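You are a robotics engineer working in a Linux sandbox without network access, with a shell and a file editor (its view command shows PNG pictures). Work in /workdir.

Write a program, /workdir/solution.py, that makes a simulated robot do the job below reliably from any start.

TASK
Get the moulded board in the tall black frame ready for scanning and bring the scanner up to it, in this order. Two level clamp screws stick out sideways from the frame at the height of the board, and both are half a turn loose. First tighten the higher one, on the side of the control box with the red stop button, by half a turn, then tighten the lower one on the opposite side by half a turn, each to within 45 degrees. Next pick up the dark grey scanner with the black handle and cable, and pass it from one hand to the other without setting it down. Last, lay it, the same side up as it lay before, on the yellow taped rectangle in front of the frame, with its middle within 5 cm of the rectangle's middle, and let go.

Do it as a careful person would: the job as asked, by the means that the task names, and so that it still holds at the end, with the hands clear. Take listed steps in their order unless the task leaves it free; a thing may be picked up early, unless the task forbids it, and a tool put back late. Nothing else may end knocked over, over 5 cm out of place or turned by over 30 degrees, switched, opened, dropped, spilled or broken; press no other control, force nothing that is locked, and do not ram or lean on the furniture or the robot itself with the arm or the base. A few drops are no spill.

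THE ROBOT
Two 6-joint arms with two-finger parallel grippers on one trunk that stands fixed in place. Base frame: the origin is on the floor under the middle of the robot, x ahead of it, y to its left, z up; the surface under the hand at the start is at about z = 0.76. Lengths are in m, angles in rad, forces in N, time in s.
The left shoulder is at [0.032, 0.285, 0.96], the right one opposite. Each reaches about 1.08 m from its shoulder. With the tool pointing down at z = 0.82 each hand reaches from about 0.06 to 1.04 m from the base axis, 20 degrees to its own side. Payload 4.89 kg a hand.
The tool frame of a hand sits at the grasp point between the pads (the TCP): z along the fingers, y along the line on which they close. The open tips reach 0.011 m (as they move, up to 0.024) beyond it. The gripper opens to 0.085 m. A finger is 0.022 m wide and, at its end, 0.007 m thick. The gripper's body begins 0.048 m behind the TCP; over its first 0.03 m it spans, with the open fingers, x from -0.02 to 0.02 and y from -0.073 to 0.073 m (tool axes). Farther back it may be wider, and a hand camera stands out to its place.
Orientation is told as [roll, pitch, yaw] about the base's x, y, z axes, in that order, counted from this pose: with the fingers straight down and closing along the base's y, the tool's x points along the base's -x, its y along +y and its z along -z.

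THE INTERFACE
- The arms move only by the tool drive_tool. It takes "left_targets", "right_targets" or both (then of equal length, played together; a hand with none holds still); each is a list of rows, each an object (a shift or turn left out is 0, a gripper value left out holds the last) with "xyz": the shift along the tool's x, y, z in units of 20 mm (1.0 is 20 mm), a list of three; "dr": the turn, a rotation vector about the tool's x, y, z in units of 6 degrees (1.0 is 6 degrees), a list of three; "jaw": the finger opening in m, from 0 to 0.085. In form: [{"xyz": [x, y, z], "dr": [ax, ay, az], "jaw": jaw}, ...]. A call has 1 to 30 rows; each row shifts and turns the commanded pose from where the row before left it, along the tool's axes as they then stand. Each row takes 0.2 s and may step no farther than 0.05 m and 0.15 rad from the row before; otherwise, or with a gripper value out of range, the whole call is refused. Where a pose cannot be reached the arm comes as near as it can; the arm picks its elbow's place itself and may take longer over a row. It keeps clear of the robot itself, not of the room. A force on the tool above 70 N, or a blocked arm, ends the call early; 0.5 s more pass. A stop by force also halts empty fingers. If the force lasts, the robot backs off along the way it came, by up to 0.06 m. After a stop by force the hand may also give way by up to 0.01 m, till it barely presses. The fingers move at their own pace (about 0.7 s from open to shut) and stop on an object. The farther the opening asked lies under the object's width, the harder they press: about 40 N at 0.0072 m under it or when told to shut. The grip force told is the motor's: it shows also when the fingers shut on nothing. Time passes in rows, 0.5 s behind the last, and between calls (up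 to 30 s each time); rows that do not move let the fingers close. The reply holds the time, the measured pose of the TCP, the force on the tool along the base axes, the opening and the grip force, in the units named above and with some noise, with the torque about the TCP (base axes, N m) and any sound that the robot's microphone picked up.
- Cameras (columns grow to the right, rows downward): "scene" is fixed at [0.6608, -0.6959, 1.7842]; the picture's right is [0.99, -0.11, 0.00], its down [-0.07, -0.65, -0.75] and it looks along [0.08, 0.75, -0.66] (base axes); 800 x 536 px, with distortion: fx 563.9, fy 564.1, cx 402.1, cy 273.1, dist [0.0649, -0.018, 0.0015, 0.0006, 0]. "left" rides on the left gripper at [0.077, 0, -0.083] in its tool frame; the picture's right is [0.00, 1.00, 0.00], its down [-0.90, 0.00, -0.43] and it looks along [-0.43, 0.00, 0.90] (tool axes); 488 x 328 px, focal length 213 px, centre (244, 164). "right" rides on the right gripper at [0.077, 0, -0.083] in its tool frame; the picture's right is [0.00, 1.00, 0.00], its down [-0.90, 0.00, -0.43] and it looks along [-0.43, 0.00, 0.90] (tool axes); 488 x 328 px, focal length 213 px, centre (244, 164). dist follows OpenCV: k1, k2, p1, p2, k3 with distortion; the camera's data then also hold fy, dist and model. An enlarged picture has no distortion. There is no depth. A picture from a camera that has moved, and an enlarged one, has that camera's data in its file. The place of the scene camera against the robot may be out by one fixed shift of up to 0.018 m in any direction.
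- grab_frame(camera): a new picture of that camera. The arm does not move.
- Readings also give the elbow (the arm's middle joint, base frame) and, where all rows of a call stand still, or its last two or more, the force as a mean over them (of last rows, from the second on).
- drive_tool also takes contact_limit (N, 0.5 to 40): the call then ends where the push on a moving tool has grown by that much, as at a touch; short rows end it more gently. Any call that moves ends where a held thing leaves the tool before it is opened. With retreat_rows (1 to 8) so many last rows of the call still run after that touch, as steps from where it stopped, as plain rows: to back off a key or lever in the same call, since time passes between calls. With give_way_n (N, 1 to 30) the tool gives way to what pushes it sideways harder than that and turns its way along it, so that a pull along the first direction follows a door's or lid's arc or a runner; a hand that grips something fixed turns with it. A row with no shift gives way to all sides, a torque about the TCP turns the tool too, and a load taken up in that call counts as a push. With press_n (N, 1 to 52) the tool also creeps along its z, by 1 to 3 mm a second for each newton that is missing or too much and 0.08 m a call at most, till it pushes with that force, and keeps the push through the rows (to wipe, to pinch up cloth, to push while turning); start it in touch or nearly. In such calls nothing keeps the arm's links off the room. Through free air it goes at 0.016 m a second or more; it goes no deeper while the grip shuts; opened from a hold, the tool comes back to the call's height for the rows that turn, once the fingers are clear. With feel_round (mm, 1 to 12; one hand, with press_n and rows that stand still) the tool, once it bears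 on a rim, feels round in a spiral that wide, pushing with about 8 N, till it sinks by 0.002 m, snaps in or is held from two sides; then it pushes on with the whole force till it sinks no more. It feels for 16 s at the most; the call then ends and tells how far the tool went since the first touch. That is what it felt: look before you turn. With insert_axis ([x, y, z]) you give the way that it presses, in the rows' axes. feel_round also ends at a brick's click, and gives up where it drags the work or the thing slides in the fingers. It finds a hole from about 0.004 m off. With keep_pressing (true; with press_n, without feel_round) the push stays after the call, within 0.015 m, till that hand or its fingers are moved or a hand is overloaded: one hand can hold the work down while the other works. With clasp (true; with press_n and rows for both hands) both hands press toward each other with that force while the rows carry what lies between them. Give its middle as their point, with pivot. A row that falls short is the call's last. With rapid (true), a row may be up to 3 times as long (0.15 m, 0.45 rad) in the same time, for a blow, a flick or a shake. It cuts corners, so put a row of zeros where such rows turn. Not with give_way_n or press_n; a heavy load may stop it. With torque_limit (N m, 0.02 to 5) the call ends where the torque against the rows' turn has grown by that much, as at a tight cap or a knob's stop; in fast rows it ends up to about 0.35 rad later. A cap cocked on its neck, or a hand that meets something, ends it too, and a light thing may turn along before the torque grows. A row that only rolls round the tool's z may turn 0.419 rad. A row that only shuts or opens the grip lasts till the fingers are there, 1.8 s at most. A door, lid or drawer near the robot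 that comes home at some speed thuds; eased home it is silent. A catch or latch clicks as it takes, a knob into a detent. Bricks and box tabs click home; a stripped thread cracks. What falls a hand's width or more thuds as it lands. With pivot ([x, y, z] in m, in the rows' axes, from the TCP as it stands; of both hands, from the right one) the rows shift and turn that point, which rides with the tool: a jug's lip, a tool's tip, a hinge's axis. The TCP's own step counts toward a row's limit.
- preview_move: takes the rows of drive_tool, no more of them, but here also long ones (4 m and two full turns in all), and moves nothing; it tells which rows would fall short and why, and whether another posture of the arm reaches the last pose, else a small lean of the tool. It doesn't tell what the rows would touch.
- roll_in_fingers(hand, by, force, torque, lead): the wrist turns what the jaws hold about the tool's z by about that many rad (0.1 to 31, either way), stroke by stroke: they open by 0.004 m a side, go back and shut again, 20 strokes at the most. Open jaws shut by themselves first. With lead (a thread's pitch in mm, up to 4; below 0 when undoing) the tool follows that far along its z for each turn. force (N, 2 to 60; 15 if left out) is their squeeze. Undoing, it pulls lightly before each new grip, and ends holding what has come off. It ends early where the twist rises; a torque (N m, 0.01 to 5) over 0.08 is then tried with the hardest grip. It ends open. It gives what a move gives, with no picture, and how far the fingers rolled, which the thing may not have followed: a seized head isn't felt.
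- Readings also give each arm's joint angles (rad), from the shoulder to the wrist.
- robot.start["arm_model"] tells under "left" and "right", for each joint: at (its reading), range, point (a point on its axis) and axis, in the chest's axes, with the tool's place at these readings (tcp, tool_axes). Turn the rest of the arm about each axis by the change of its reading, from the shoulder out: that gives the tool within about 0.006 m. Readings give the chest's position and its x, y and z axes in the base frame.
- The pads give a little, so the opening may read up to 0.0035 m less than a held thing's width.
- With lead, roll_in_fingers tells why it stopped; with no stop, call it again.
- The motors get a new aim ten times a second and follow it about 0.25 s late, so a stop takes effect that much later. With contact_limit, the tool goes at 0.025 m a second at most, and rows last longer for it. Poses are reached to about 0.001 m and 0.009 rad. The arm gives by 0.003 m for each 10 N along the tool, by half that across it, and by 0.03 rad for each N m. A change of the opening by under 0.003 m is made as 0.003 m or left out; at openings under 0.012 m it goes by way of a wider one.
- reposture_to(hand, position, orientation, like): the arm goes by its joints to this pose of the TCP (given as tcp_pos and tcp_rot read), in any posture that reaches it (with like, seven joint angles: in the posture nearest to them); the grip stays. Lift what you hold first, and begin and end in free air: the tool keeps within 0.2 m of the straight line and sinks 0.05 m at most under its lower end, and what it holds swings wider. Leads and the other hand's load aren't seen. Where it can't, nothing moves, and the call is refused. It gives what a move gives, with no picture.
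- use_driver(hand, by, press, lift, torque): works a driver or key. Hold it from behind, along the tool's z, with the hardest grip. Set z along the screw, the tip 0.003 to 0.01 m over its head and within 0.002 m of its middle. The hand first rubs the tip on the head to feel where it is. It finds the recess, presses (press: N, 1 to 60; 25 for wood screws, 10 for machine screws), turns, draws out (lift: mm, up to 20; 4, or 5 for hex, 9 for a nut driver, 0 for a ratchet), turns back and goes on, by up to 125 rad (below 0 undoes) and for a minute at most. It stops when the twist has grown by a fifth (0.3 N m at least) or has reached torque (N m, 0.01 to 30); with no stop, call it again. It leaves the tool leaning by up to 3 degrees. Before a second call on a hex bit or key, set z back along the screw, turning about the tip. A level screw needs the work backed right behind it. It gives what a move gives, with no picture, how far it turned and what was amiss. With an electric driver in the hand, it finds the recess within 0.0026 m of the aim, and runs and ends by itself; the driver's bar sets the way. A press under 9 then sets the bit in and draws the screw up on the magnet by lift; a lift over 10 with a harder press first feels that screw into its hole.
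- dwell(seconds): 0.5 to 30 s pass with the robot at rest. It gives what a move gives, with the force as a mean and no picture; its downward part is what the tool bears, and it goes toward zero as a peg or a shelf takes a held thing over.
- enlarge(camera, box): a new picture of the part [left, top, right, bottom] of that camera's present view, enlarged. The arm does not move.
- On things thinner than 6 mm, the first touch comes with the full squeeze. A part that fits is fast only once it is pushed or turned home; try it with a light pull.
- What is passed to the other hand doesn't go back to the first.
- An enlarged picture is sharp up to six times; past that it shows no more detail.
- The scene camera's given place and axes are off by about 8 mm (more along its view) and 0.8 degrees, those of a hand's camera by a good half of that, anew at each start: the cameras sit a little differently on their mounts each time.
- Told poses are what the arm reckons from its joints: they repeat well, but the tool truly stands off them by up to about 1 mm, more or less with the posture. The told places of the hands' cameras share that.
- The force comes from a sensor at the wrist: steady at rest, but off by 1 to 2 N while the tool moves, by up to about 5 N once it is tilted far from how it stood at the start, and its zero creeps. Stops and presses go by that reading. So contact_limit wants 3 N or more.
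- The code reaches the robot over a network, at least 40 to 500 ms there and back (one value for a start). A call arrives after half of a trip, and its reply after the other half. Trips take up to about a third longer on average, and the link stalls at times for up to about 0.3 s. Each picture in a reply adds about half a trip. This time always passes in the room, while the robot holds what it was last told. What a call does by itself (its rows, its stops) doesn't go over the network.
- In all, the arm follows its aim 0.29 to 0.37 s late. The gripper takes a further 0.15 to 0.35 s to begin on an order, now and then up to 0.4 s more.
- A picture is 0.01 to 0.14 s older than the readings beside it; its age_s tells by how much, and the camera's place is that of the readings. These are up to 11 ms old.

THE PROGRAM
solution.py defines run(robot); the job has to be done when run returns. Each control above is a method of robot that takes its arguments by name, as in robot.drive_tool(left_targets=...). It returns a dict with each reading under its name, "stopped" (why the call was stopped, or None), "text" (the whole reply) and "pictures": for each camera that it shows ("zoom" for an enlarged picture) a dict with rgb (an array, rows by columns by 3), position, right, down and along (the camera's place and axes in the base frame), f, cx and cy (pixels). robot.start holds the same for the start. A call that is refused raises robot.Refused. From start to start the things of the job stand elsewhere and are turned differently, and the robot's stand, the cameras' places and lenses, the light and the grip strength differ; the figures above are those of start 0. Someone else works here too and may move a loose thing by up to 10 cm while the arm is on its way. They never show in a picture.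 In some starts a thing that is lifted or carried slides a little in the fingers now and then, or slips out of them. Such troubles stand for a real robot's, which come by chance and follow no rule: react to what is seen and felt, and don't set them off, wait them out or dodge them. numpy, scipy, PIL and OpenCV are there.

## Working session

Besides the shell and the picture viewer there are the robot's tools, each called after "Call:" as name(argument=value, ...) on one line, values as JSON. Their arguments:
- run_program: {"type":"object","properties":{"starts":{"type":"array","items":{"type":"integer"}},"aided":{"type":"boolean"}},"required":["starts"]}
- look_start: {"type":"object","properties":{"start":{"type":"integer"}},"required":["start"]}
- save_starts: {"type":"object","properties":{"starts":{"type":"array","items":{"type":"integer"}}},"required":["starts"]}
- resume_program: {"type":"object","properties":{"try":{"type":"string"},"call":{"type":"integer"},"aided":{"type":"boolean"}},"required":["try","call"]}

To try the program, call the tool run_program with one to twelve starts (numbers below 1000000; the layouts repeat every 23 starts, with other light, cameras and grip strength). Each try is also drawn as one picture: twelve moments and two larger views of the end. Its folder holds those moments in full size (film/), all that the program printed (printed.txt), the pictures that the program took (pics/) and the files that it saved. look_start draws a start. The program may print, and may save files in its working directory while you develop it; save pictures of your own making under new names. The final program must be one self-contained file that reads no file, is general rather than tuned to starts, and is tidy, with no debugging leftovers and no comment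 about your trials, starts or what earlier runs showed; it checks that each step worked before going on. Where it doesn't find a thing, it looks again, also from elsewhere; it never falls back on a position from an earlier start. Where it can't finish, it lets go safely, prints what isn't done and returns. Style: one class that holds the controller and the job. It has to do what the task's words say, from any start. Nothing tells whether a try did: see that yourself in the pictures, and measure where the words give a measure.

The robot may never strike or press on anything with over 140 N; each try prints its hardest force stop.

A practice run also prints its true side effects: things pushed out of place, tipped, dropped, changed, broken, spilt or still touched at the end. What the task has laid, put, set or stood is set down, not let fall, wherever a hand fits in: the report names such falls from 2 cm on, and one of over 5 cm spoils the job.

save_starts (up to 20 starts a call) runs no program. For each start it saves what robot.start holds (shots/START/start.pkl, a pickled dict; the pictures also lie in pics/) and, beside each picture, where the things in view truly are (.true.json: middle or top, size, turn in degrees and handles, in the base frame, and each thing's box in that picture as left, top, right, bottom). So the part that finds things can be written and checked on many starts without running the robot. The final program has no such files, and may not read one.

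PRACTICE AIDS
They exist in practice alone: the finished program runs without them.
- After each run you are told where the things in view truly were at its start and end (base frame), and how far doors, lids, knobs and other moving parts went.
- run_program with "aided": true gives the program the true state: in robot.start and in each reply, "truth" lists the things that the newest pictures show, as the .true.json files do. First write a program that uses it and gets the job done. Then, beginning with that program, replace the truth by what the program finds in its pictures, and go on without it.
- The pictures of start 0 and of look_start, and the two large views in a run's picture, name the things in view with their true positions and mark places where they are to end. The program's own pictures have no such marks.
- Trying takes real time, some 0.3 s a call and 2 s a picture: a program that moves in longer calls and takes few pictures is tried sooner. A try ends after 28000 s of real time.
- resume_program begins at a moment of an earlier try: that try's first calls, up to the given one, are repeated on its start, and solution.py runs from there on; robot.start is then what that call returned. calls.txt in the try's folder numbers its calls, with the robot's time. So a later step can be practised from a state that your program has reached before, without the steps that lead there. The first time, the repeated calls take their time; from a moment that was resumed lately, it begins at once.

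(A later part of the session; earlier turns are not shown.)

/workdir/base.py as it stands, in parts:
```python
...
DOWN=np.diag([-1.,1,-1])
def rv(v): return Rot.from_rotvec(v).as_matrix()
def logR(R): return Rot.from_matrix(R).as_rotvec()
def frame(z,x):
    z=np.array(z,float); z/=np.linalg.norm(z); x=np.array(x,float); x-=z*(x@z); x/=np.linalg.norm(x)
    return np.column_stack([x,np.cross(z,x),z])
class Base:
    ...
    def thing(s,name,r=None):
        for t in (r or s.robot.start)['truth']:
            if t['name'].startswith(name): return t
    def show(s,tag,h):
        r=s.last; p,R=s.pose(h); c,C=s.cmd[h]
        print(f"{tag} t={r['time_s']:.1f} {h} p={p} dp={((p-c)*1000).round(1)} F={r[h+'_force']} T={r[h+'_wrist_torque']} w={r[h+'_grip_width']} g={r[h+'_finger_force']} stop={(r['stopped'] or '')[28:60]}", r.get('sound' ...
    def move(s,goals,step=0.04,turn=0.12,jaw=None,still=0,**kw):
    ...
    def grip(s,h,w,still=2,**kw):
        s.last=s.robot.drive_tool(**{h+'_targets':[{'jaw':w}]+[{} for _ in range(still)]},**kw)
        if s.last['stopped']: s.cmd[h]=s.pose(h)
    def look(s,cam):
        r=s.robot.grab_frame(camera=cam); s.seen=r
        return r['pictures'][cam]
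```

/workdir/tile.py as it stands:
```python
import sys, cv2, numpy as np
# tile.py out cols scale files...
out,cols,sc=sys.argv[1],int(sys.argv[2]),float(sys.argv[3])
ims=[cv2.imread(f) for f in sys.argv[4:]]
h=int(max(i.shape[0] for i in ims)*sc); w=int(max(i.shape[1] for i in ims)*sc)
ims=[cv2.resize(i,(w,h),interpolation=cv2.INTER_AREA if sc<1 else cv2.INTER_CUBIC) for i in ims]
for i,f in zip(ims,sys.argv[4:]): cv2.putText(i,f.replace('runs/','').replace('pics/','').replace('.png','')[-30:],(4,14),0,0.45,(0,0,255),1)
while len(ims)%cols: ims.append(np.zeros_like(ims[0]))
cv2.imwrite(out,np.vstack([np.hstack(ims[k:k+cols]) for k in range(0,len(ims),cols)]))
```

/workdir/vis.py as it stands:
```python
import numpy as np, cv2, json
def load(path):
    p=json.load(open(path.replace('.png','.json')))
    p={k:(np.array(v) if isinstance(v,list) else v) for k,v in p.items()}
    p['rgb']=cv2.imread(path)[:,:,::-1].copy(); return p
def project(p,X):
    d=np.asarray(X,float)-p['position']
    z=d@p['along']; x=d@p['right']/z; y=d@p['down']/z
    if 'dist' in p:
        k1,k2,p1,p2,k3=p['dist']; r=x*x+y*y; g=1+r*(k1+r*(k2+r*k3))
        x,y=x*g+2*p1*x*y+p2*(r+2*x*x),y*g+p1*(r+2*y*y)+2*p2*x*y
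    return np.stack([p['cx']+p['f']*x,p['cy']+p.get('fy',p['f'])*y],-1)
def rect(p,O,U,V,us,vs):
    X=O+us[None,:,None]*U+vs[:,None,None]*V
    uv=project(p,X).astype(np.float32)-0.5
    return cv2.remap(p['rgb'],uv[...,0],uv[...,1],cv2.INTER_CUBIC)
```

```bash
cd /workdir; cat > e7.py <<'E'
def run(robot):
    b=Base(robot)
    b.move({'left':(np.array([0.4,0.45,1.25]),DOWN)})
    h='right'
    sc=b.thing('scanner')
    def tr():
        b.look('scene'); t=b.thing('scanner tool',b.seen); print('   truth',t['centre'],t['yaw'],t['tilt'],t['foot_top_z']); return t
    def G(v,tilt,roll,d,cam):
        R=rv([0,np.radians(roll),0])@rv([np.radians(tilt),0,0])@frame([0,0,-1],[0,cam,0])
        return f'v{v} t{tilt} r{roll} d{d}',np.array([0.014,v,-0.002])+R[:,2]*(d-0.023),R
    for name,loc,Rl in (G(0.0,0,0,0.025,1),G(0.0,0,-25,0.016,1),G(-0.04,32,0,0.024,-1),G(-0.04,32,-20,0.017,-1)):
        w=0.046
        c=np.array(sc['centre']); Y=rv([0,0,np.radians(sc['yaw'])])
        p=c+Y@loc; R=Y@Rl
        off=Y@[0,-0.01 if loc[1]>-0.02 else 0.006,0]
        b.move({h:(p+off-R[:,2]*0.12,R)},jaw=w)
        b.move({h:(p+off-R[:,2]*0.05,R)},jaw=w,still=2); print(name)
        b.move({h:(p+off,R)},still=1,contact_limit=10); 
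        b.move({h:(p,R)},still=3,contact_limit=10); b.show('at',h)
        b.grip(h,0,still=3); b.show('grip',h); 
        p,R=b.cmd[h]
        b.move({h:(p+[0,0,0.06],R)},step=0.008,still=10); b.show('lift',h); tr()
        b.last=robot.dwell(seconds=15); tr(); b.look(h)
        b.move({h:(p,R)},step=0.008,still=3,contact_limit=30); 
        b.grip(h,w)
        b.move({h:(p+off,R)})
        b.move({h:(p+off-R[:,2]*0.12,R)}); sc=tr()
E
cat base.py e7.py > solution.py
```

```text
(no output)
```

Call:
run_program(starts=[2], aided=true)

```text
start 2: the program ran to its end; ended at 174 s after 61 calls; force stops 0; side effects: none; picture: runs/010_start2/film.png
truly, at the start (base frame, m): upper clamp screw middle [1.066, 0.232, 1.168], turned to 180.0 degrees (shut 0.0, open 720.0); lower clamp screw middle [1.065, -0.24, 1.121], turned to 180.0 degrees (shut 0.0, open 720.0); scanner tool head middle [0.682, 0.025, 0.792], turned 6.0 degrees; taped scan spot top [0.795, 0.02, 0.76], turned -90.0 degrees
truly, at the end (base frame, m): upper clamp screw middle [1.066, 0.232, 1.168], turned to 180.0 degrees (shut 0.0, open 720.0); lower clamp screw middle [1.065, -0.24, 1.121], turned to 180.0 degrees (shut 0.0, open 720.0); scanner tool head middle [0.681, 0.021, 0.792], turned 2.0 degrees; taped scan spot top [0.795, 0.02, 0.76], turned -90.0 degrees; scan button middle [0.767, 0.04, 0.789], slid to -0.0 (shut 0.0, open 0.003); target plate middle [0.61, -0.4, 0.764], turned -90.0 degrees; scanner lead middle [0.658, 0.259, 0.767]; calibration plate middle [0.875, -0.42, 0.766], turned -87.0 degrees; power switch middle [0.563, 0.503, 0.841], turned to 13.0 degrees (shut -13.0, open 13.0); save button middle [0.555, 0.55, 0.842], slid to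 -0.0 (shut 0.0, open 0.003)
truly, parts that move: upper clamp screw turns from 0 (shut) to 720 (open) degrees: 180 at the start, 180 to 180 on the way, 180 at the end; lower clamp screw turns from 0 (shut) to 720 (open) degrees: 180 at the start, 180 to 180 on the way, 180 at the end; power switch turns from -13 (shut) to 13 (open) degrees: 13 at the start, 13 to 13 on the way, 13 at the end; save button slides from 0 (shut) to 3 (open) mm: -0 at the start, -0 to -0 on the way, -0 at the end; scan button slides from 0 (shut) to 3 (open) mm: -0 at the start, -0 to -0 on the way, -0 at the end; target frame turns from 0 (shut) to 270 (open) degrees: 0 at the start, 0 to 0 on the way, 0 at the end; lower clamp pad slides from 0 (shut) to 2 (open) mm: 0.6 at the start, 0.6 to 0.6 on the way, 0.6 at the end
v0.0 t0 r0 d0.025
at t=12.2 right p=[0.6956 0.0265 0.7877] dp=[-0.3  0.  -0.3] F=[0.4, 0.1, -0.2] T=[-0.02, 0.04, -0.01] w=0.0465 g=0.1 stop= 
grip t=14.5 right p=[0.6959 0.0265 0.788 ] dp=[-0.  0.  0.] F=[1.3, -0.2, 0.3] T=[0.18, -0.08, -0.06] w=0.0315 g=27.7 stop= 
lift t=18.9 right p=[0.6959 0.0264 0.8469] dp=[-0.  -0.1 -1.1] F=[0.5, -0.2, -11.3] T=[-0.39, 0.0, -0.03] w=0.0315 g=27.7 stop= 
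   truth [0.681, 0.025, 0.851] 6.0 3 [0.814, 0.888]
   truth [0.681, 0.025, 0.851] 6.0 3 [0.814, 0.888]
   truth [0.681, 0.025, 0.792] 6.0 0 [0.76, 0.824]
v0.0 t0 r-25 d0.016
at t=53.4 right p=[0.6919 0.0259 0.796 ] dp=[-0.1 -0.3 -0.3] F=[0.2, 0.9, -0.5] T=[-0.11, -0.08, -0.05] w=0.0459 g=0.1 stop= 
grip t=55.6 right p=[0.6913 0.0267 0.7966] dp=[-0.7  0.5  0.3] F=[-2.0, -1.5, 0.9] T=[-0.12, -0.12, 0.09] w=0.0315 g=28.4 stop= 
lift t=60.1 right p=[0.6924 0.0258 0.8556] dp=[ 0.4 -0.4 -0.7] F=[0.9, 1.6, -10.7] T=[-0.62, 0.0, -0.11] w=0.0315 g=28.6 stop= 
   truth [0.681, 0.025, 0.851] 4.0 1 [0.816, 0.886]
   truth [0.681, 0.025, 0.851] 4.0 1 [0.816, 0.886]
   truth [0.681, 0.025, 0.792] 5.0 0 [0.76, 0.824]
v-0.04 t32 r0 d0.024
at t=98.9 right p=[ 0.698  -0.0126  0.7885] dp=[-0.4  0.5 -0.7] F=[0.4, 3.2, -0.6] T=[-0.28, 0.04, 0.02] w=0.0459 g=0.0 stop= 
grip t=101.1 right p=[ 0.6981 -0.0127  0.7886] dp=[-0.3  0.4 -0.6] F=[2.1, 4.0, -0.7] T=[-0.28, 0.06, -0.16] w=0.0315 g=27.7 stop= 
lift t=105.6 right p=[ 0.6983 -0.0127  0.8481] dp=[-0.1  0.4 -1.1] F=[0.9, 2.3, -11.2] T=[-0.98, 0.01, 0.04] w=0.0315 g=27.8 stop= 
   truth [0.68, 0.025, 0.848] 5.0 6 [0.806, 0.891]
   truth [0.68, 0.025, 0.848] 5.0 6 [0.805, 0.891]
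   truth [0.68, 0.022, 0.792] 5.0 0 [0.76, 0.824]
v-0.04 t32 r-20 d0.017
at t=140.2 right p=[ 0.6956 -0.02    0.794 ] dp=[-0.4 -0.1 -0.8] F=[0.2, 3.9, -0.2] T=[-0.35, -0.05, -0.13] w=0.0459 g=0.1 stop= 
grip t=142.9 right p=[ 0.6961 -0.02    0.7945] dp=[ 0.1 -0.1 -0.3] F=[0.3, 4.2, 0.4] T=[-0.45, 0.03, -0.07] w=0.0312 g=27.4 stop= 
lift t=147.4 right p=[ 0.696  -0.0201  0.8535] dp=[ 0.  -0.2 -1.3] F=[0.5, 4.2, -11.9] T=[-1.17, -0.08, -0.13] w=0.0312 g=28.1 stop= 
   truth [0.681, 0.022, 0.847] 3.0 6 [0.8, 0.893]
   truth [0.681, 0.022, 0.847] 3.0 7 [0.799, 0.894]
   truth [0.681, 0.021, 0.792] 2.0 0 [0.76, 0.824]
```

```bash
cd /workdir; cat >> base.py <<'E'
    def zoom(s,X,hw=100):
        u=s.robot.start['pictures']['scene']; d=np.array(X)-u['position']; x,y=u['cx']+u['f']*d@u['right']/(d@u['along']), u['cy']+u['f']*d@u['down']/(d@u['along'])
        x=np.clip(x,hw,799-hw); y=np.clip(y,hw*.67,535-hw*.67)
        s.seen=s.robot.enlarge(camera='scene',box=[int(x-hw),int(y-hw*.67),int(x+hw),int(y+hw*.67)])
    def preview(s,h,p,R,n=20):
        c,C=s.cmd[h]; w=logR(C.T@R)/n; d=(np.array(p)-c)/n
        rows=[{'xyz':((C@rv(w*i)).T@d/0.02).tolist(),'dr':(w/np.radians(6)).tolist()} for i in range(n)]
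        return s.robot.preview_move(**{h+'_targets':rows})
def G(v,tilt,roll,d,cam):
    R=rv([0,np.radians(roll),0])@rv([np.radians(tilt),0,0])@frame([0,0,-1],[0,cam,0])
    return np.array([0.014,v,-0.002])+R[:,2]*(d-0.023),R
E
cat > e8.py <<'E'
def run(robot):
    b=Base(robot)
    c=np.array([0.75,0.02,0.95]); Y=rv([0,0,np.radians(-45)])
    def W(g,back=0): return c+Y@(g[0]-g[1][:,2]*back),Y@g[1]
    b.move({'left':(np.array([0.7,0.15,1.15]),rv([0,0,-1.2])@DOWN),'right':(np.array([0.5,-0.3,1.1]),DOWN)},jaw=0.046)
    b.move({'left':W(G(0,0,0,0.025,1))},jaw=0.046)
    for roll in (0,-15,-25,25):
        g=G(-0.042,34,roll,0.02,-1)
        b.move({'right':W(g,0.1)},still=2); b.show('back','right')
        r=b.preview('right',*W(g)); print(roll,{k:v for k,v in r.items() if k not in('truth','pictures')})
        b.move({'right':W(g)},still=3,contact_limit=5); b.show('in','right'); b.show('','left')
        if b.last['stopped']: print(b.last['stopped'])
        b.zoom(c+[0,0,0.06])
        b.move({'right':W(g,0.1)})
    print(b.last['text'])
E
cat base.py e8.py > solution.py
```

```text
(no output)
```

Call:
run_program(starts=[8], aided=true)

```text
start 8: the program ran to its end; ended at 50 s after 22 calls; force stops 0; side effects: none; picture: runs/011_start8/film.png
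truly, at the start (base frame, m): upper clamp screw middle [1.066, 0.232, 1.168], turned to 180.0 degrees (shut 0.0, open 720.0); lower clamp screw middle [1.066, -0.24, 1.121], turned to 180.0 degrees (shut 0.0, open 720.0); scanner tool head middle [0.645, 0.035, 0.792], turned 58.0 degrees; taped scan spot top [0.795, 0.02, 0.76], turned -90.0 degrees
truly, at the end (base frame, m): upper clamp screw middle [1.066, 0.232, 1.168], turned to 180.0 degrees (shut 0.0, open 720.0); lower clamp screw middle [1.066, -0.24, 1.121], turned to 180.0 degrees (shut 0.0, open 720.0); scanner tool head middle [0.645, 0.035, 0.792], turned 58.0 degrees; taped scan spot top [0.795, 0.02, 0.76], turned -90.0 degrees; scan button middle [0.677, 0.117, 0.789], slid to -0.0 (shut 0.0, open 0.003); scanner lead middle [0.63, 0.179, 0.767]; moulded board middle [1.057, 0.01, 1.116], turned -90.0 degrees; target frame middle [1.1, 0.0, 1.055], turned to 0.0 degrees (shut 0.0, open 270.0); lower clamp pad middle [1.066, -0.173, 1.121], slid to 0.0006 (shut 0.0, open 0.002); five mm hex key middle [0.98, 0.27, 0.762], turned -20.0 degrees; long clamp pad middle [1.068, -0.041, 1.18], slid to 0.0 (shut 0.0, open 0.002); upper clamp pad middle [1.066, 0.185, 1.168], slid to 0.0006 (shut 0.0, open 0.002); target plate middle [0.61, -0.4, 0.764], turned -90.0 degrees; long clamp screw middle [1.068, -0.041, 1.257], turned to 0.0 degrees (shut 0.0, open 720.0)
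truly, parts that move: upper clamp screw turns from 0 (shut) to 720 (open) degrees: 180 at the start, 180 to 180 on the way, 180 at the end; lower clamp screw turns from 0 (shut) to 720 (open) degrees: 180 at the start, 180 to 180 on the way, 180 at the end; upper clamp pad slides from 0 (shut) to 2 (open) mm: 0.6 at the start, 0.6 to 0.6 on the way, 0.6 at the end; long clamp pad slides from 0 (shut) to 2 (open) mm: 0 at the start, 0 to 0 on the way, 0 at the end; long clamp screw turns from 0 (shut) to 720 (open) degrees: 0 at the start, 0 to 0 on the way, 0 at the end; target frame turns from 0 (shut) to 270 (open) degrees: 0 at the start, 0 to 0 on the way, 0 at the end; lower clamp pad slides from 0 (shut) to 2 (open) mm: 0.6 at the start, 0.6 to 0.6 on the way, 0.6 at the end; scan button slides from 0 (shut) to 3 (open) mm: -0 at the start, -0 to -0 on the way, -0 at the end
 as much as was asked; the commanded pose now lies on the row's line, as far along as the tool got
back t=20.2 right p=[ 0.6735 -0.0449  1.0309] dp=[-0.3 -0.2  0.4] F=[0.9, -1.0, -0.2] T=[0.15, 0.1, 0.11] w=0.0464 g=0.1 stop= 
-15 {'stopped': None, 'text': 'every row is in reach', 'every row is in reach': ''}
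in t=25.7 right p=[ 0.7228 -0.0228  0.9578] dp=[0. 0. 0.] F=[0.8, -1.4, -0.3] T=[0.15, 0.05, 0.1] w=0.0464 g=0.0 stop=): the force on the tool changed 
 t=25.7 left p=[0.7596 0.0118 0.9444] dp=[-0.3  1.7 -1.6] F=[0.3, -0.1, -1.0] T=[0.01, 0.01, 0.0] w=0.0464 g=0.1 stop=): the force on the tool changed 
stopped in row 3 (right hand): the force on the tool changed by as much as was asked (hand on the other arm); the commanded pose now lies on the row's line, as far along as the tool got
back t=29.8 right p=[ 0.663  -0.0352  1.0263] dp=[-1.  -0.4  0.9] F=[1.2, -1.4, 0.1] T=[0.15, 0.14, 0.15] w=0.0464 g=0.1 stop= 
-25 {'stopped': None, 'text': 'every row is in reach', 'every row is in reach': ''}
in t=35.9 right p=[ 0.7278 -0.0208  0.9511] dp=[-0.5 -0.8  0.8] F=[0.1, -1.1, 0.3] T=[0.12, 0.06, 0.1] w=0.0464 g=0.0 stop= 
 t=35.9 left p=[0.7594 0.0116 0.9445] dp=[-0.5  1.5 -1.5] F=[0.1, 0.5, -0.2] T=[-0.05, 0.0, 0.0] w=0.0464 g=0.0 stop= 
back t=41.4 right p=[ 0.7138 -0.0863  1.0264] dp=[-1.2 -0.5  1. ] F=[0.1, -1.6, -0.7] T=[0.24, -0.01, 0.0] w=0.0464 g=0.0 stop= 
25 {'stopped': None, 'text': 'every row is in reach', 'every row is in reach': ''}
in t=47.5 right p=[ 0.7292 -0.022   0.9506] dp=[-0.6 -0.5  0.3] F=[0.1, -1.8, -0.1] T=[0.19, -0.03, 0.03] w=0.0464 g=0.0 stop= 
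 t=47.5 left p=[0.7594 0.0116 0.9445] dp=[-0.5  1.5 -1.5] F=[0.6, 0.1, -0.1] T=[0.0, 0.08, 0.0] w=0.0464 g=0.2 stop= 
time_s: 49.8
left_tcp_pos: [0.7594, 0.0115, 0.9444]
left_tcp_rot: [0.0, 0.001, -2.356]
left_force: [0.1, 0.0, -0.3]
left_wrist_torque: [0.01, 0.01, 0.01]
left_grip_width: 0.0464
left_finger_force: 0.1
left_joint angles: [0.363, 0.824, 0.0, 0.908, 1.731, 1.573, -1.993]
left_elbow: [0.3489, 0.303, 1.249]
right_tcp_pos: [0.7145, -0.0862, 1.0262]
right_tcp_rot: [0.51, -0.536, 0.504]
right_force: [0.1, -1.5, -1.2]
right_wrist_torque: [0.28, 0.01, -0.02]
right_grip_width: 0.0464
right_finger_force: 0.1
right_joint angles: [0.072, 0.428, 0.0, 1.578, 2.264, 0.888, -0.485]
right_elbow: [0.235, -0.401, 1.3471]
right joints allow a turn about the tool's z of: [3.491, -2.443]
chest position: [0.0001, 0.0001, 0.9601]
chest axes: [[1.0, -0.0001, 0.0], [0.0001, 1.0, 0.0], [0.0, 0.0, 1.0]]
```

```bash
cd /workdir; P=runs/011_start8/pics;  python3 tile.py view/t.png 2 0.8 $P/*zoom.png
```

```text
(no output)
```

View /workdir/view/t.png

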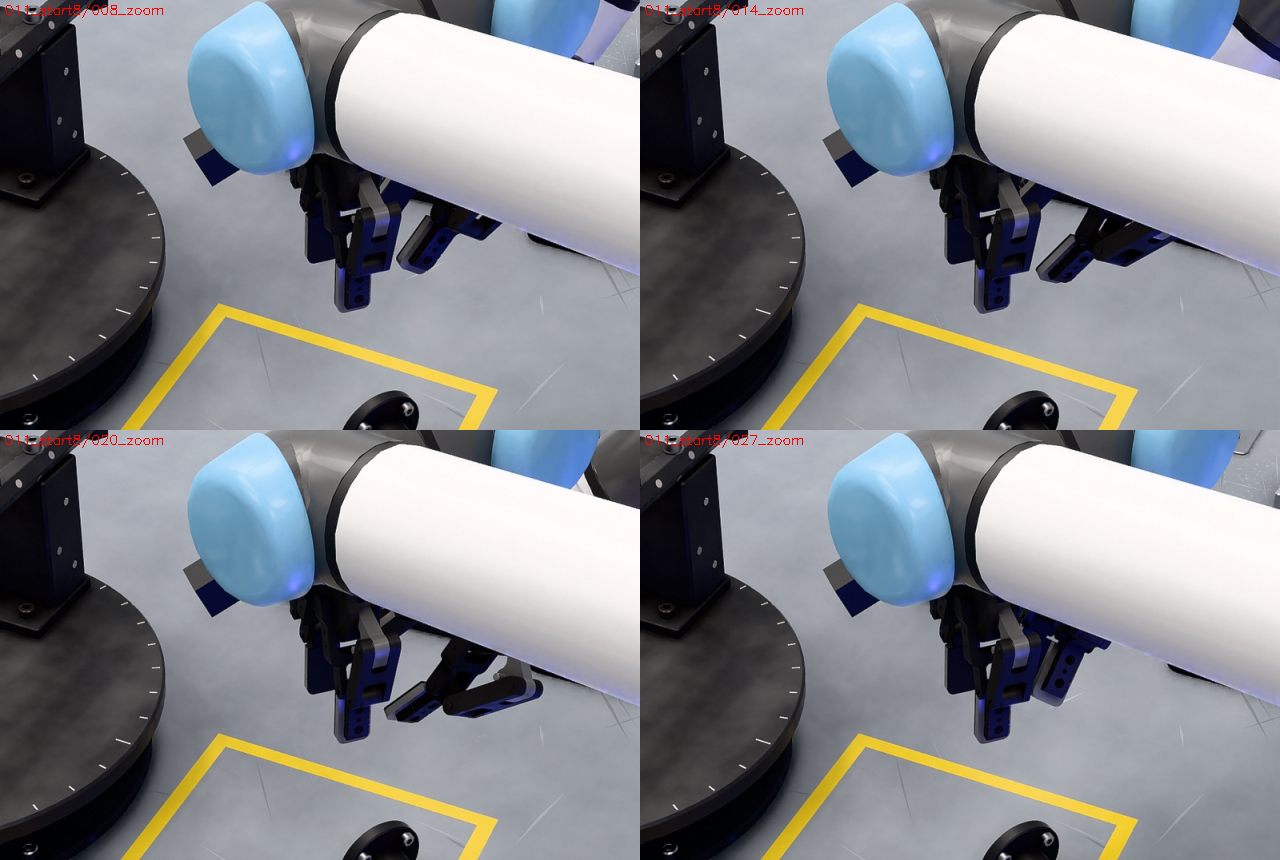

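```bash
cd /workdir; cat > /tmp/a.py <<'E'
import sys; sys.path.insert(0,'/workdir')
from vis import *
ims=[cv2.imread(f'shots/{i}/pics/000_{h}.png').astype(float) for i in range(23) for h in('left','right')]
m=np.median(ims,0).astype(np.uint8)
cam=dict(position=np.array([0.077,0,-0.083]),right=np.array([0,1.,0]),down=np.array([-0.9030,0,-0.4297]),along=np.array([-0.4297,0,0.9030]),f=212.9,cx=244,cy=164)
out=[]
for im in (m,cv2.imread('runs/004_start2/pics/002_left.png'),cv2.imread('shots/5/pics/000_right.png')):
    S=5
    c=cv2.resize(im[185:328,300:420],None,fx=S,fy=S,interpolation=cv2.INTER_CUBIC)
    c=(255*(c/255)**0.6).astype(np.uint8)
    for x in(-.011,.011):
        for y in (.0425,.0495):
            for z in (.011,-.0265):
                u,v=(project(cam,[x,y,z])-[300,185])*S
                cv2.circle(c,(int(u),int(v)),3,(0,0,255),-1)
    out.append(c)
cv2.imwrite('view/t.png',np.hstack(out))
E
python3 /tmp/a.py
```

```text
(no output)
```

View /workdir/view/t.png

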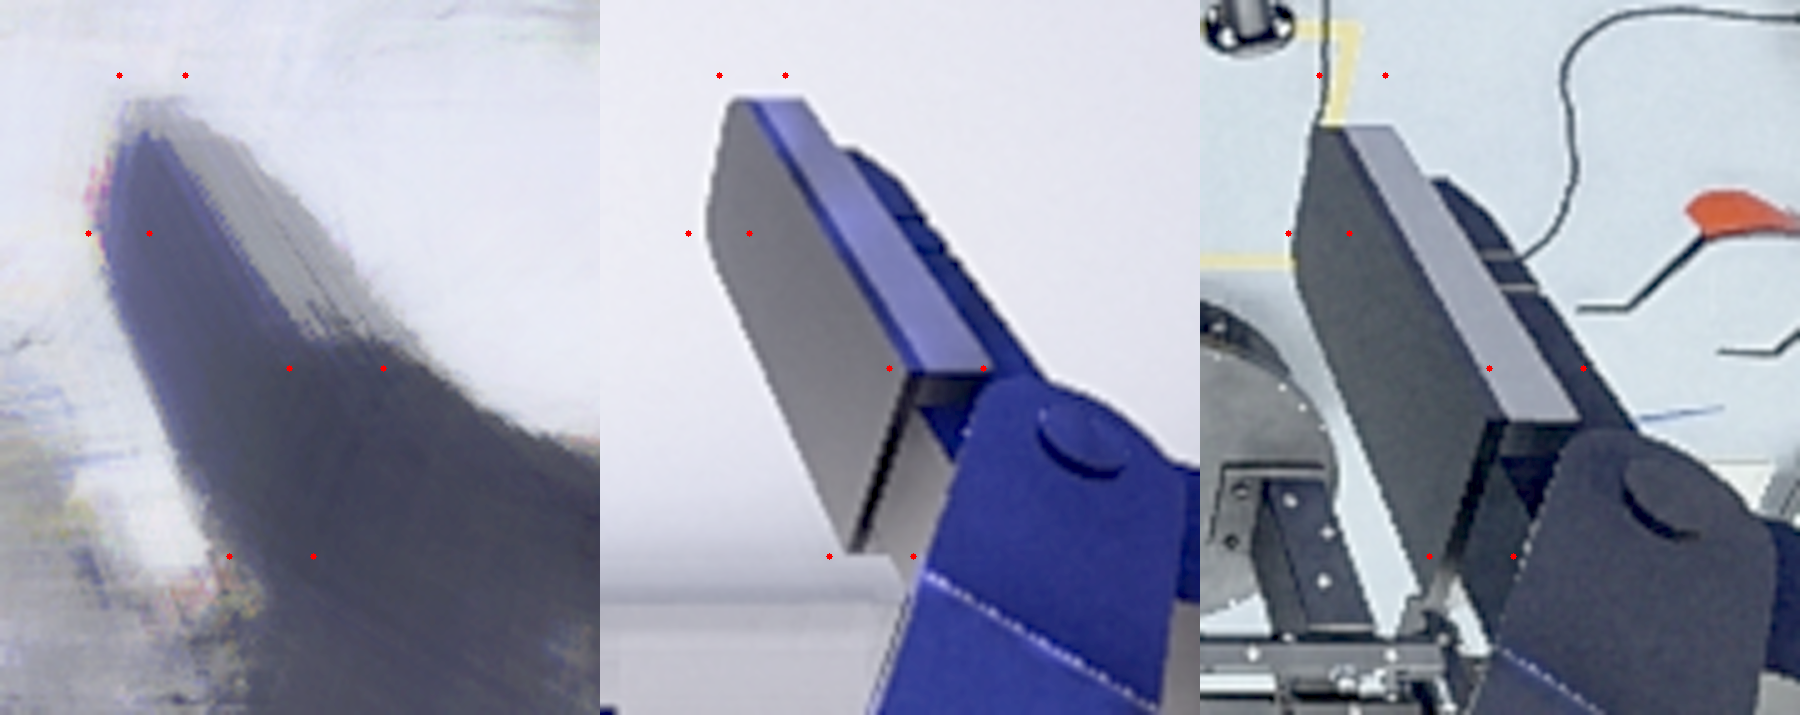

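```bash
cd /workdir; cat > aided.py <<'E'
import numpy as np, cv2, pickle
from scipy.spatial.transform import Rotation
np.set_printoptions(precision=4, suppress=True, linewidth=200)
X,Y,Z=np.eye(3)
DOWN=np.diag([-1.,1,-1]); SIDE={'left':1,'right':-1}; OTHER={'left':'right','right':'left'}
TABLE=0.76
def rot(axis,deg): return Rotation.from_rotvec(np.radians(deg)*np.asarray(axis,float)).as_matrix()
def rotvec(R): return Rotation.from_matrix(R).as_rotvec()
def unit(v): return np.asarray(v,float)/np.linalg.norm(v)
def axes(z,x):
    z=unit(z); x=unit(x-z*(x@z)); return np.column_stack([x,np.cross(z,x),z])
class Job:
    def __init__(s,robot):
        s.robot=robot; s.state=robot.start; s.log=[]
    def pose(s,h):
        return np.array(s.state[h+'_tcp_pos']),Rotation.from_euler('xyz',s.state[h+'_tcp_rot']).as_matrix()@DOWN
    def show(s,tag,h):
        r=s.state
        print(f"{tag} t={r['time_s']:.0f} {h} p={s.pose(h)[0]} F={r[h+'_force']} T={r[h+'_wrist_torque']} w={r[h+'_grip_width']} g={r[h+'_finger_force']} {(r['stopped'] or '')[28:100]}",[l for l in r['text'].split('\n') if 'sound' in l or 'heard' in l] or '')
    def look(s,h,tag):
        r=s.robot.grab_frame(camera=h); s.truth={t['name']:t for t in r['truth']}
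        s.log.append(dict(tag=tag,hand=h,pic=r['pictures'][h],truth=s.truth,pose={k:s.pose(k) for k in SIDE},width={k:s.state[k+'_grip_width'] for k in SIDE}))
        t=s.truth.get('scanner tool head')
        if t and tag[0]=='s': print('   ',tag,t['centre'],t['yaw'],t['tilt'],t['foot_top_z'])
    def move(s,paths,step=0.04,turn=0.13,jaw=None,rest=0,**kw):
        paths={h:(p if isinstance(p,list) else [p]) for h,p in paths.items()}
        rows={h:[] for h in paths}
        for h,path in paths.items():
            c,C=s.pose(h)
            for p,R in path:
                w=rotvec(C.T@R); n=max(1,int(np.ceil(max(np.linalg.norm(p-c)/step,np.linalg.norm(w)/turn))))
                rows[h]+=[{'xyz':((C@Rotation.from_rotvec(w*i/n).as_matrix()).T@(p-c)/n/0.02).tolist(),'dr':(w/n/np.radians(6)).tolist()} for i in range(n)]
                c,C=p,R
            if jaw is not None: rows[h][0]['jaw']=jaw
        n=max(map(len,rows.values()))+rest
        for h in rows: rows[h]+=[{}]*(n-len(rows[h]))
        for k in range(0,n,30):
            s.state=s.robot.drive_tool(**{h+'_targets':r[k:k+30] for h,r in rows.items()},**kw)
            if s.state['stopped']: return False
        return True
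    def grip(s,h,w,rest=2,**kw):
        s.state=s.robot.drive_tool(**{h+'_targets':[{'jaw':w}]+[{}]*rest},**kw)
    def park(s,h): return np.array([0.42,0.36*SIDE[h],1.2]),DOWN
    def screws(s,turn):
        T={t['name']:t for t in s.robot.start['truth']}
        fw=rot(Y,25)@axes(X,-Z)
        for z in (1.25,1.15):
            s.move({h:(np.array([0.62,0.19*SIDE[h],z]),fw) for h in SIDE},rest=1)
            for h in SIDE: s.look(h,'far')
        s.move({h:(np.array([0.62,0.28*SIDE[h],1.17]),rot(Y,10)@axes(X,Y*SIDE[h])) for h in SIDE})
        for h,name in (('left','upper clamp screw'),('right','lower clamp screw')):
            H=np.array(T[name]['handles'][0]); out=Y*SIDE[h]
            def at(deg,back=0.006,inw=0):
                R=rot(Y,deg)@axes(X,out); return H-R[:,2]*back-out*inw,R
            for deg,back,inw in ((12,0.12,0.12),(-15,0.07,0.06),(20,0.07,0.06)):
                s.move({h:at(deg,back,inw)},rest=1); s.look(h,'near')
            if turn:
                H=H+[0.004*SIDE[h],0.002,0.003]
                a0,a1=(32,-13) if h=='left' else (-13,32)
                s.move({h:at(a0,0.05)},jaw=0.035,rest=1)
                s.move({h:at(a0)},rest=2,contact_limit=8); s.show('in',h)
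                for k in range(4):
                    s.grip(h,0,rest=3,give_way_n=3); s.show('grip',h)
                    p,R=s.pose(h); H=p+R[:,2]*0.006
                    s.move({h:at(a1)},turn=0.05,rest=3,give_way_n=3); s.show('turn',h)
                    p,R1=s.pose(h); H=p+R1[:,2]*0.006
                    s.look(h,'x'); print(np.degrees(rotvec(R1@R.T)),s.truth[name]['now'],s.truth.get('target frame',{}).get('now'),H)
                    s.grip(h,0.035,rest=0)
                    s.move({h:at(a0)},rest=1)
                s.move({h:at(a0,0.06)})
            s.move({h:[at(10,0.3),s.park(h)]})
    def scanner(s):
        t=s.truth['scanner tool head']; R=rot(Z,t['yaw'])
        return np.r_[(np.array(t['centre'])+R@[0.014,0,0])[:2],TABLE+0.03],t['yaw']
    def hold(s,o,yaw,v,tilt,roll,d,cam):
        R=rot(Z,yaw)@rot(Y,roll)@rot(X,tilt)@axes(-Z,Y*cam)
        return o+rot(Z,yaw)@[0,v,0]+R[:,2]*(d-0.023),R
    def job(s):
        s.screws(TURN)
        goal=np.array([t for t in s.robot.start['truth'] if t['name'].startswith('taped')][0]['top'])
        s.move({'left':(np.array([0.58,0.08,1.2]),DOWN)},jaw=0.085,rest=1); s.look('left','survey')
        o,yaw=s.scanner(); yaw=(yaw+90)%360-90
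        a='left' if yaw<90 else 'right'; b=OTHER[a]; sg=SIDE[a]
        yh=90-sg*165
        if a=='right': s.move({'left':s.park('left')})
        A=lambda o,yaw,v=0.001: s.hold(o,yaw,v,0,-17*sg,0.019,1)
        p,R=A(o,yaw,-0.012)
        s.move({a:[((p+s.pose(a)[0])/2+0.08*Z,rot(Z,(yaw-90)/2)@DOWN),(p-R[:,2]*0.17,R)]},jaw=0.085,rest=1); s.look(a,'s_high')
        o,y=s.scanner(); yaw+=(y-yaw+180)%360-180
        p,R=A(o,yaw,-0.012)
        s.move({a:(p-R[:,2]*0.07,R)},rest=1); s.look(a,'s_low')
        o,y=s.scanner(); yaw+=(y-yaw+180)%360-180
        p,R=A(o,yaw,-0.012)
        s.move({a:(p-R[:,2]*0.06,R)},jaw=0.048,rest=2); s.show('pre',a)
        s.move({a:(p,R)},contact_limit=8); s.show('down',a)
        s.move({a:A(o,yaw,0.002)},step=0.002,contact_limit=6,rest=2); s.show('seat',a)
        s.grip(a,0); s.show('grip',a); s.look(a,'s_grip')
        up=0.06*Z
        p,R=s.pose(a)
        s.move({a:(p+up,R)},step=0.01,rest=3); s.show('lift',a); s.look(a,'s_lift')
        g=goal+0.03*Z-rot(Z,yh)@[-0.007,0.02,0]
        mid=np.array([min(o[0],goal[0]-0.09),o[1],o[2]])
        s.move({a:[A(mid+up,yaw),A((mid+g-0.05*X)/2+up,(yaw+yh)/2),A(g-0.05*X+up,yh),A(g+up,yh)]},step=0.02,turn=0.1,rest=3); s.show('carry',a); s.look(a,'s_carry')
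        p,R=s.hold(g+up,yh,-0.042,35,23*sg,0.019,-1)
        n=rot(Z,yh)@rot(Y,23*sg)@Z
        s.move({b:[(p-R[:,2]*0.2,R),(p-R[:,2]*0.1,R)]},jaw=0.085,rest=1); s.look(b,'s_bfar')
        s.move({b:(p-R[:,2]*0.04+n*0.012,R)},jaw=0.05,rest=2); s.show('bpre',b); s.look(b,'s_bnear')
        s.move({b:[(p+n*0.012,R),(p,R)]},contact_limit=5,rest=2); s.show('bin',b); s.show('',a)
        s.grip(b,0,rest=3); s.show('bgrip',b); s.show('',a); s.look(b,'s_both'); s.look('scene','x')
        s.grip(a,0.05,rest=3); s.show('aopen',b); s.show('',a)
        p,R=s.pose(a)
        s.move({a:(p-R[:,2]*0.07,R)},step=0.015,rest=3); s.show('aout',b); s.look(a,'s_aout'); s.look(b,'s_b')
        p,R=s.pose(b)
        s.move({b:(p-up-0.005*Z,R)},contact_limit=12,rest=3); s.show('lay',b); s.look(b,'s_lay')
        s.grip(b,0.048); s.show('open',b)
        p,R=s.pose(b); pa,Ra=s.pose(a)
        s.move({b:[(p+n*0.012,R),(p+n*0.012-R[:,2]*0.1,R)],a:(pa-Ra[:,2]*0.12,Ra)},step=0.015,rest=1); s.look(a,'s_end')
        s.move({b:s.park(b)})
        print(s.truth.get('scanner lead'))
TURN=True
def run(robot):
    j=Job(robot)
    try: j.job()
    finally: pickle.dump(j.log,open('log.pkl','wb'))
E
cp aided.py solution.py
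```

```text
(no output)
```

Call:
run_program(starts=[6], aided=true)

```text
start 6: the program ran to its end; ended at 198 s after 101 calls; force stops 0; side effects: none; picture: runs/012_start6/film.png
truly, at the start (base frame, m): upper clamp screw middle [1.066, 0.232, 1.168], turned to 180.0 degrees (shut 0.0, open 720.0); lower clamp screw middle [1.065, -0.24, 1.121], turned to 180.0 degrees (shut 0.0, open 720.0); scanner tool head middle [0.554, 0.031, 0.792], turned 161.0 degrees; taped scan spot top [0.795, 0.02, 0.76], turned -90.0 degrees
truly, at the end (base frame, m): upper clamp screw middle [1.066, 0.231, 1.168], turned to -27.7 degrees (shut 0.0, open 720.0); lower clamp screw middle [1.065, -0.239, 1.121], turned to 6.0 degrees (shut 0.0, open 720.0); scanner tool head middle [0.803, 0.031, 0.792], turned -99.0 degrees; taped scan spot top [0.795, 0.02, 0.76], turned -90.0 degrees; scan button middle [0.805, -0.057, 0.789], slid to -0.0 (shut 0.0, open 0.003); moulded board middle [1.057, 0.01, 1.116], turned -90.0 degrees; long clamp pad middle [1.067, -0.041, 1.18], slid to 0.0 (shut 0.0, open 0.002); target frame middle [1.1, 0.0, 1.055], turned to -0.0 degrees (shut 0.0, open 270.0); lower clamp pad middle [1.065, -0.172, 1.121], slid to 0.0 (shut 0.0, open 0.002); long clamp screw middle [1.067, -0.041, 1.257], turned to 0.1 degrees (shut 0.0, open 720.0); scanner lead middle [0.762, 0.245, 0.768]; upper clamp pad middle [1.066, 0.184, 1.168], slid to -0.0001 (shut 0.0, open 0.002); power switch middle [0.563, 0.503, 0.841], turned to 13.0 degrees (shut -13.0, open 13.0); save button middle [0.555, 0.55, 0.842], slid to -0.0 (shut 0.0, open 0.003); usb stick middle [0.662, 0.53, 0.867], turned -90.0 degrees; calibrate button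 middle [0.555, 0.595, 0.842], slid to -0.0 (shut 0.0, open 0.003)
truly, parts that move: upper clamp screw turns from 0 (shut) to 720 (open) degrees: 180 at the start, -27.8 to 180 on the way, -27.7 at the end; lower clamp screw turns from 0 (shut) to 720 (open) degrees: 180 at the start, 6 to 180.6 on the way, 6 at the end; scan button slides from 0 (shut) to 3 (open) mm: -0 at the start, -0 to -0 on the way, -0 at the end; upper clamp pad slides from 0 (shut) to 2 (open) mm: 0.6 at the start, -0.1 to 0.6 on the way, -0.1 at the end; lower clamp pad slides from 0 (shut) to 2 (open) mm: 0.6 at the start, 0 to 0.6 on the way, 0 at the end; long clamp pad slides from 0 (shut) to 2 (open) mm: 0 at the start, 0 to 0 on the way, 0 at the end; long clamp screw turns from 0 (shut) to 720 (open) degrees: 0 at the start, 0 to 0.1 on the way, 0.1 at the end; target frame turns from 0 (shut) to 270 (open) degrees: 0 at the start, 0 to 0 on the way, -0 at the end
 -0.07, 0.01] w=0.0484 g=0.0  
seat t=156 right p=[0.5398 0.0348 0.7944] F=[0.6, 2.6, -0.1] T=[0.03, 0.01, -0.07] w=0.0484 g=0.4  
grip t=158 right p=[0.5395 0.0337 0.7944] F=[-1.0, 2.0, -0.2] T=[0.2, 0.13, -0.27] w=0.0308 g=20.3  
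    s_grip [0.555, 0.029, 0.792] 161.0 0 [0.76, 0.824]
lift t=161 right p=[0.539  0.0336 0.8544] F=[0.6, -0.9, -8.6] T=[0.28, 0.16, 0.04] w=0.0308 g=20.6  
    s_lift [0.553, 0.02, 0.851] 173.0 42 [0.75, 0.951]
carry t=167 right p=[0.7745 0.0154 0.8542] F=[-0.6, 0.0, -7.9] T=[-0.23, 0.29, -0.04] w=0.0308 g=21.2  
    s_carry [0.788, 0.029, 0.85] -94.0 42 [0.75, 0.95]
    s_bfar [0.788, 0.029, 0.85] -94.0 42 [0.75, 0.951]
bpre t=173 left p=[0.7104 0.054  0.9006] F=[-14.7, 2.3, 12.9] T=[-0.26, -0.12, -0.41] w=0.0536 g=6.3  
    s_bnear [0.801, 0.027, 0.842] -90.0 39 [0.754, 0.93]
bin t=175 left p=[0.7145 0.052  0.8928] F=[-0.6, -2.1, 0.6] T=[0.27, 0.01, 0.12] w=0.0504 g=0.2 : the force on the tool changed by as much as was asked; the commanded p 
 t=175 right p=[0.7789 0.014  0.8545] F=[0.9, 0.2, -5.9] T=[-0.2, 0.18, 0.05] w=0.0312 g=21.1 : the force on the tool changed by as much as was asked; the commanded p 
bgrip t=181 left p=[0.7127 0.0548 0.8954] F=[-10.7, 5.1, 6.2] T=[0.11, -0.09, 0.06] w=0.0 g=11.5  
 t=181 right p=[0.7814 0.0107 0.8521] F=[8.5, -4.4, -9.0] T=[-0.24, 0.09, 0.04] w=0.0308 g=21.3  
    s_both [0.816, 0.022, 0.837] -95.0 33 [0.755, 0.918]
aopen t=183 left p=[0.715  0.0527 0.8931] F=[-0.4, -0.9, 0.2] T=[0.1, -0.01, 0.02] w=0.0 g=15.3 : the held thing left the tool; the commanded pose is now the measured o 
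 t=183 right p=[0.7789 0.0142 0.8538] F=[0.3, 0.1, -0.2] T=[-0.03, 0.05, 0.01] w=0.0504 g=0.1 : the held thing left the tool; the commanded pose is now the measured o 
aout t=185 left p=[0.7149 0.0527 0.8932] F=[0.0, -0.6, 0.3] T=[0.09, 0.04, -0.02] w=0.0 g=15.4  
    s_aout [0.804, 0.031, 0.792] -99.0 0 [0.76, 0.824]
    s_b [0.804, 0.031, 0.792] -99.0 0 [0.76, 0.824]
lay t=189 left p=[0.717  0.0537 0.8417] F=[0.6, -1.1, 0.5] T=[0.13, 0.13, -0.02] w=0.0 g=15.1 : the force on the tool changed by as much as was asked; the commanded p 
    s_lay [0.803, 0.031, 0.792] -99.0 0 [0.76, 0.824]
open t=192 left p=[0.7171 0.0537 0.842 ] F=[1.0, -1.0, 0.6] T=[0.12, 0.17, -0.05] w=0.048 g=0.2  
    s_end [0.803, 0.031, 0.792] -99.0 0 [0.76, 0.824]
{'name': 'scanner lead', 'centre': [0.762, 0.245, 0.768], 'corners': [[0.913, 0.322, 0.763], [0.65, 0.42, 0.8], [0.614, 0.141, 0.763], [0.873, 0.136, 0.788]], 'top_z': 0.801}
```

```bash
cd /workdir; head -40 runs/012_start6/printed.txt | cut -c1-200
```

```text
in t=21 left p=[1.065  0.2594 1.1741] F=[0.1, -2.2, -0.7] T=[0.14, -0.07, 0.22] w=0.0356 g=0.1  
grip t=23 left p=[1.0638 0.2592 1.1696] F=[-1.3, -2.0, -6.9] T=[0.18, -0.02, 0.26] w=0.0132 g=20.8  
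turn t=28 left p=[1.0633 0.259  1.1679] F=[-0.9, -3.0, 0.4] T=[-0.11, 0.07, 0.4] w=0.0132 g=20.3  
[ -0.353  -45.2645  -0.2624] 122.5 0.0 [1.0691 0.259  1.1692]
grip t=34 left p=[1.064  0.2592 1.1695] F=[-1.9, -2.7, -0.2] T=[0.22, 0.05, 0.29] w=0.0132 g=20.5  
turn t=38 left p=[1.0638 0.259  1.1678] F=[3.5, -3.0, 0.1] T=[-0.13, 0.07, 0.29] w=0.0132 g=20.7  
[  0.4067 -44.9193  -0.0449] 69.7 0.0 [1.0696 0.259  1.1691]
grip t=45 left p=[1.063  0.259  1.1698] F=[-2.7, -2.5, -0.3] T=[0.19, 0.01, 0.29] w=0.0136 g=21.1  
turn t=50 left p=[1.0627 0.2589 1.1677] F=[-0.9, -2.4, 1.2] T=[-0.1, 0.21, 0.26] w=0.0132 g=20.9  
[ -0.38   -44.6903  -0.1534] 25.8 0.0 [1.0685 0.2589 1.169 ]
grip t=57 left p=[1.0632 0.2592 1.1701] F=[-2.4, -2.0, -0.3] T=[0.17, 0.02, 0.22] w=0.0132 g=20.7  
turn t=61 left p=[1.0625 0.2588 1.1678] F=[-0.2, -2.4, 0.1] T=[-0.08, 0.03, 0.29] w=0.0132 g=20.1  
[  0.122  -45.0917  -0.1178] -27.8 0.0 [1.0683 0.2588 1.1691]
in t=85 right p=[ 1.0544 -0.2733  1.1229] F=[-1.4, 1.5, -2.7] T=[0.05, -0.42, -0.3] w=0.0352 g=0.1  
grip t=87 right p=[ 1.0554 -0.2733  1.1182] F=[-2.7, 2.6, -8.6] T=[0.07, -0.09, -0.39] w=0.0132 g=20.6  
turn t=91 right p=[ 1.0567 -0.2731  1.1259] F=[0.8, 2.7, 2.5] T=[-0.13, -0.39, -0.15] w=0.0132 g=20.8  
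[ 0.239  44.2907  0.6992] 135.9 0.0 [ 1.0618 -0.273   1.1227]
grip t=98 right p=[ 1.0571 -0.2742  1.1187] F=[0.2, 1.4, -2.7] T=[0.05, -0.31, -0.25] w=0.0136 g=20.8  
turn t=103 right p=[ 1.058  -0.2741  1.1249] F=[1.1, 0.9, 3.0] T=[-0.09, -0.33, -0.11] w=0.0136 g=20.9  
[-0.2291 44.5185 -0.534 ] 93.7 -0.0 [ 1.0631 -0.2741  1.1217]
grip t=110 right p=[ 1.0575 -0.2739  1.1188] F=[-0.6, 1.8, -2.4] T=[0.06, -0.32, -0.3] w=0.0136 g=20.9  
turn t=114 right p=[ 1.0586 -0.2738  1.1246] F=[0.0, 1.2, 0.8] T=[-0.06, -0.32, -0.12] w=0.0136 g=20.8  
[-0.2308 45.206   0.3167] 47.6 -0.0 [ 1.0637 -0.2738  1.1214]
grip t=120 right p=[ 1.0578 -0.2739  1.1187] F=[-1.1, 1.3, -2.4] T=[0.04, -0.29, -0.25] w=0.0136 g=20.7  
turn t=125 right p=[ 1.0589 -0.2738  1.1243] F=[0.9, 1.3, 1.9] T=[-0.1, -0.39, -0.14] w=0.0136 g=20.6  
[-0.2266 44.5188  0.    ] 6.0 -0.0 [ 1.064  -0.2738  1.1212]
    survey [0.554, 0.031, 0.792] 161.0 0 [0.76, 0.825]
    s_high [0.554, 0.031, 0.792] 161.0 0 [0.76, 0.825]
    s_low [0.554, 0.031, 0.792] 161.0 0 [0.76, 0.825]
pre t=150 right p=[0.527  0.0527 0.851 ] F=[0.3, -0.2, -1.0] T=[0.03, -0.01, 0.03] w=0.0484 g=0.0  
down t=153 right p=[0.5431 0.0479 0.7937] F=[-0.4, -0.1, -0.1] T=[0.0, -0.07, 0.01] w=0.0484 g=0.0  
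seat t=156 right p=[0.5398 0.0348 0.7944] F=[0.6, 2.6, -0.1] T=[0.03, 0.01, -0.07] w=0.0484 g=0.4  
grip t=158 right p=[0.5395 0.0337 0.7944] F=[-1.0, 2.0, -0.2] T=[0.2, 0.13, -0.27] w=0.0308 g=20.3  
    s_grip [0.555, 0.029, 0.792] 161.0 0 [0.76, 0.824]
lift t=161 right p=[0.539  0.0336 0.8544] F=[0.6, -0.9, -8.6] T=[0.28, 0.16, 0.04] w=0.0308 g=20.6  
    s_lift [0.553, 0.02, 0.851] 173.0 42 [0.75, 0.951]
carry t=167 right p=[0.7745 0.0154 0.8542] F=[-0.6, 0.0, -7.9] T=[-0.23, 0.29, -0.04] w=0.0308 g=21.2  
    s_carry [0.788, 0.029, 0.85] -94.0 42 [0.75, 0.95]
    s_bfar [0.788, 0.029, 0.85] -94.0 42 [0.75, 0.951]
bpre t=173 left p=[0.7104 0.054  0.9006] F=[-14.7, 2.3, 12.9] T=[-0.26, -0.12, -0.41] w=0.0536 g=6.3  
```

```bash
cd /workdir; cat > showlog.py <<'E'
import sys, pickle, cv2, numpy as np
# showlog.py cols scale tags runs...
cols,sc,tags=int(sys.argv[1]),float(sys.argv[2]),sys.argv[3].split(',')
ims=[]
for r in sys.argv[4:]:
    for e in pickle.load(open(r+'/log.pkl','rb')):
        if e['tag'] in tags:
            im=cv2.resize(e['pic']['rgb'][:,:,::-1],(int(488*sc),int(328*sc)),interpolation=cv2.INTER_AREA)
            im=(255*(im/255)**0.75).astype(np.uint8)
            cv2.putText(im,r[5:]+' '+e['tag']+' '+e['hand'],(4,14),0,0.45,(0,0,255),1); ims.append(im)
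while len(ims)%cols: ims.append(np.zeros_like(ims[0]))
cv2.imwrite('view/t.png',np.vstack([np.hstack(ims[k:k+cols]) for k in range(0,len(ims),cols)]))
E
python3 showlog.py 3 1 survey,s_high,s_low,s_grip,s_lift,s_bfar runs/012_start6
```

```text
(no output)
```

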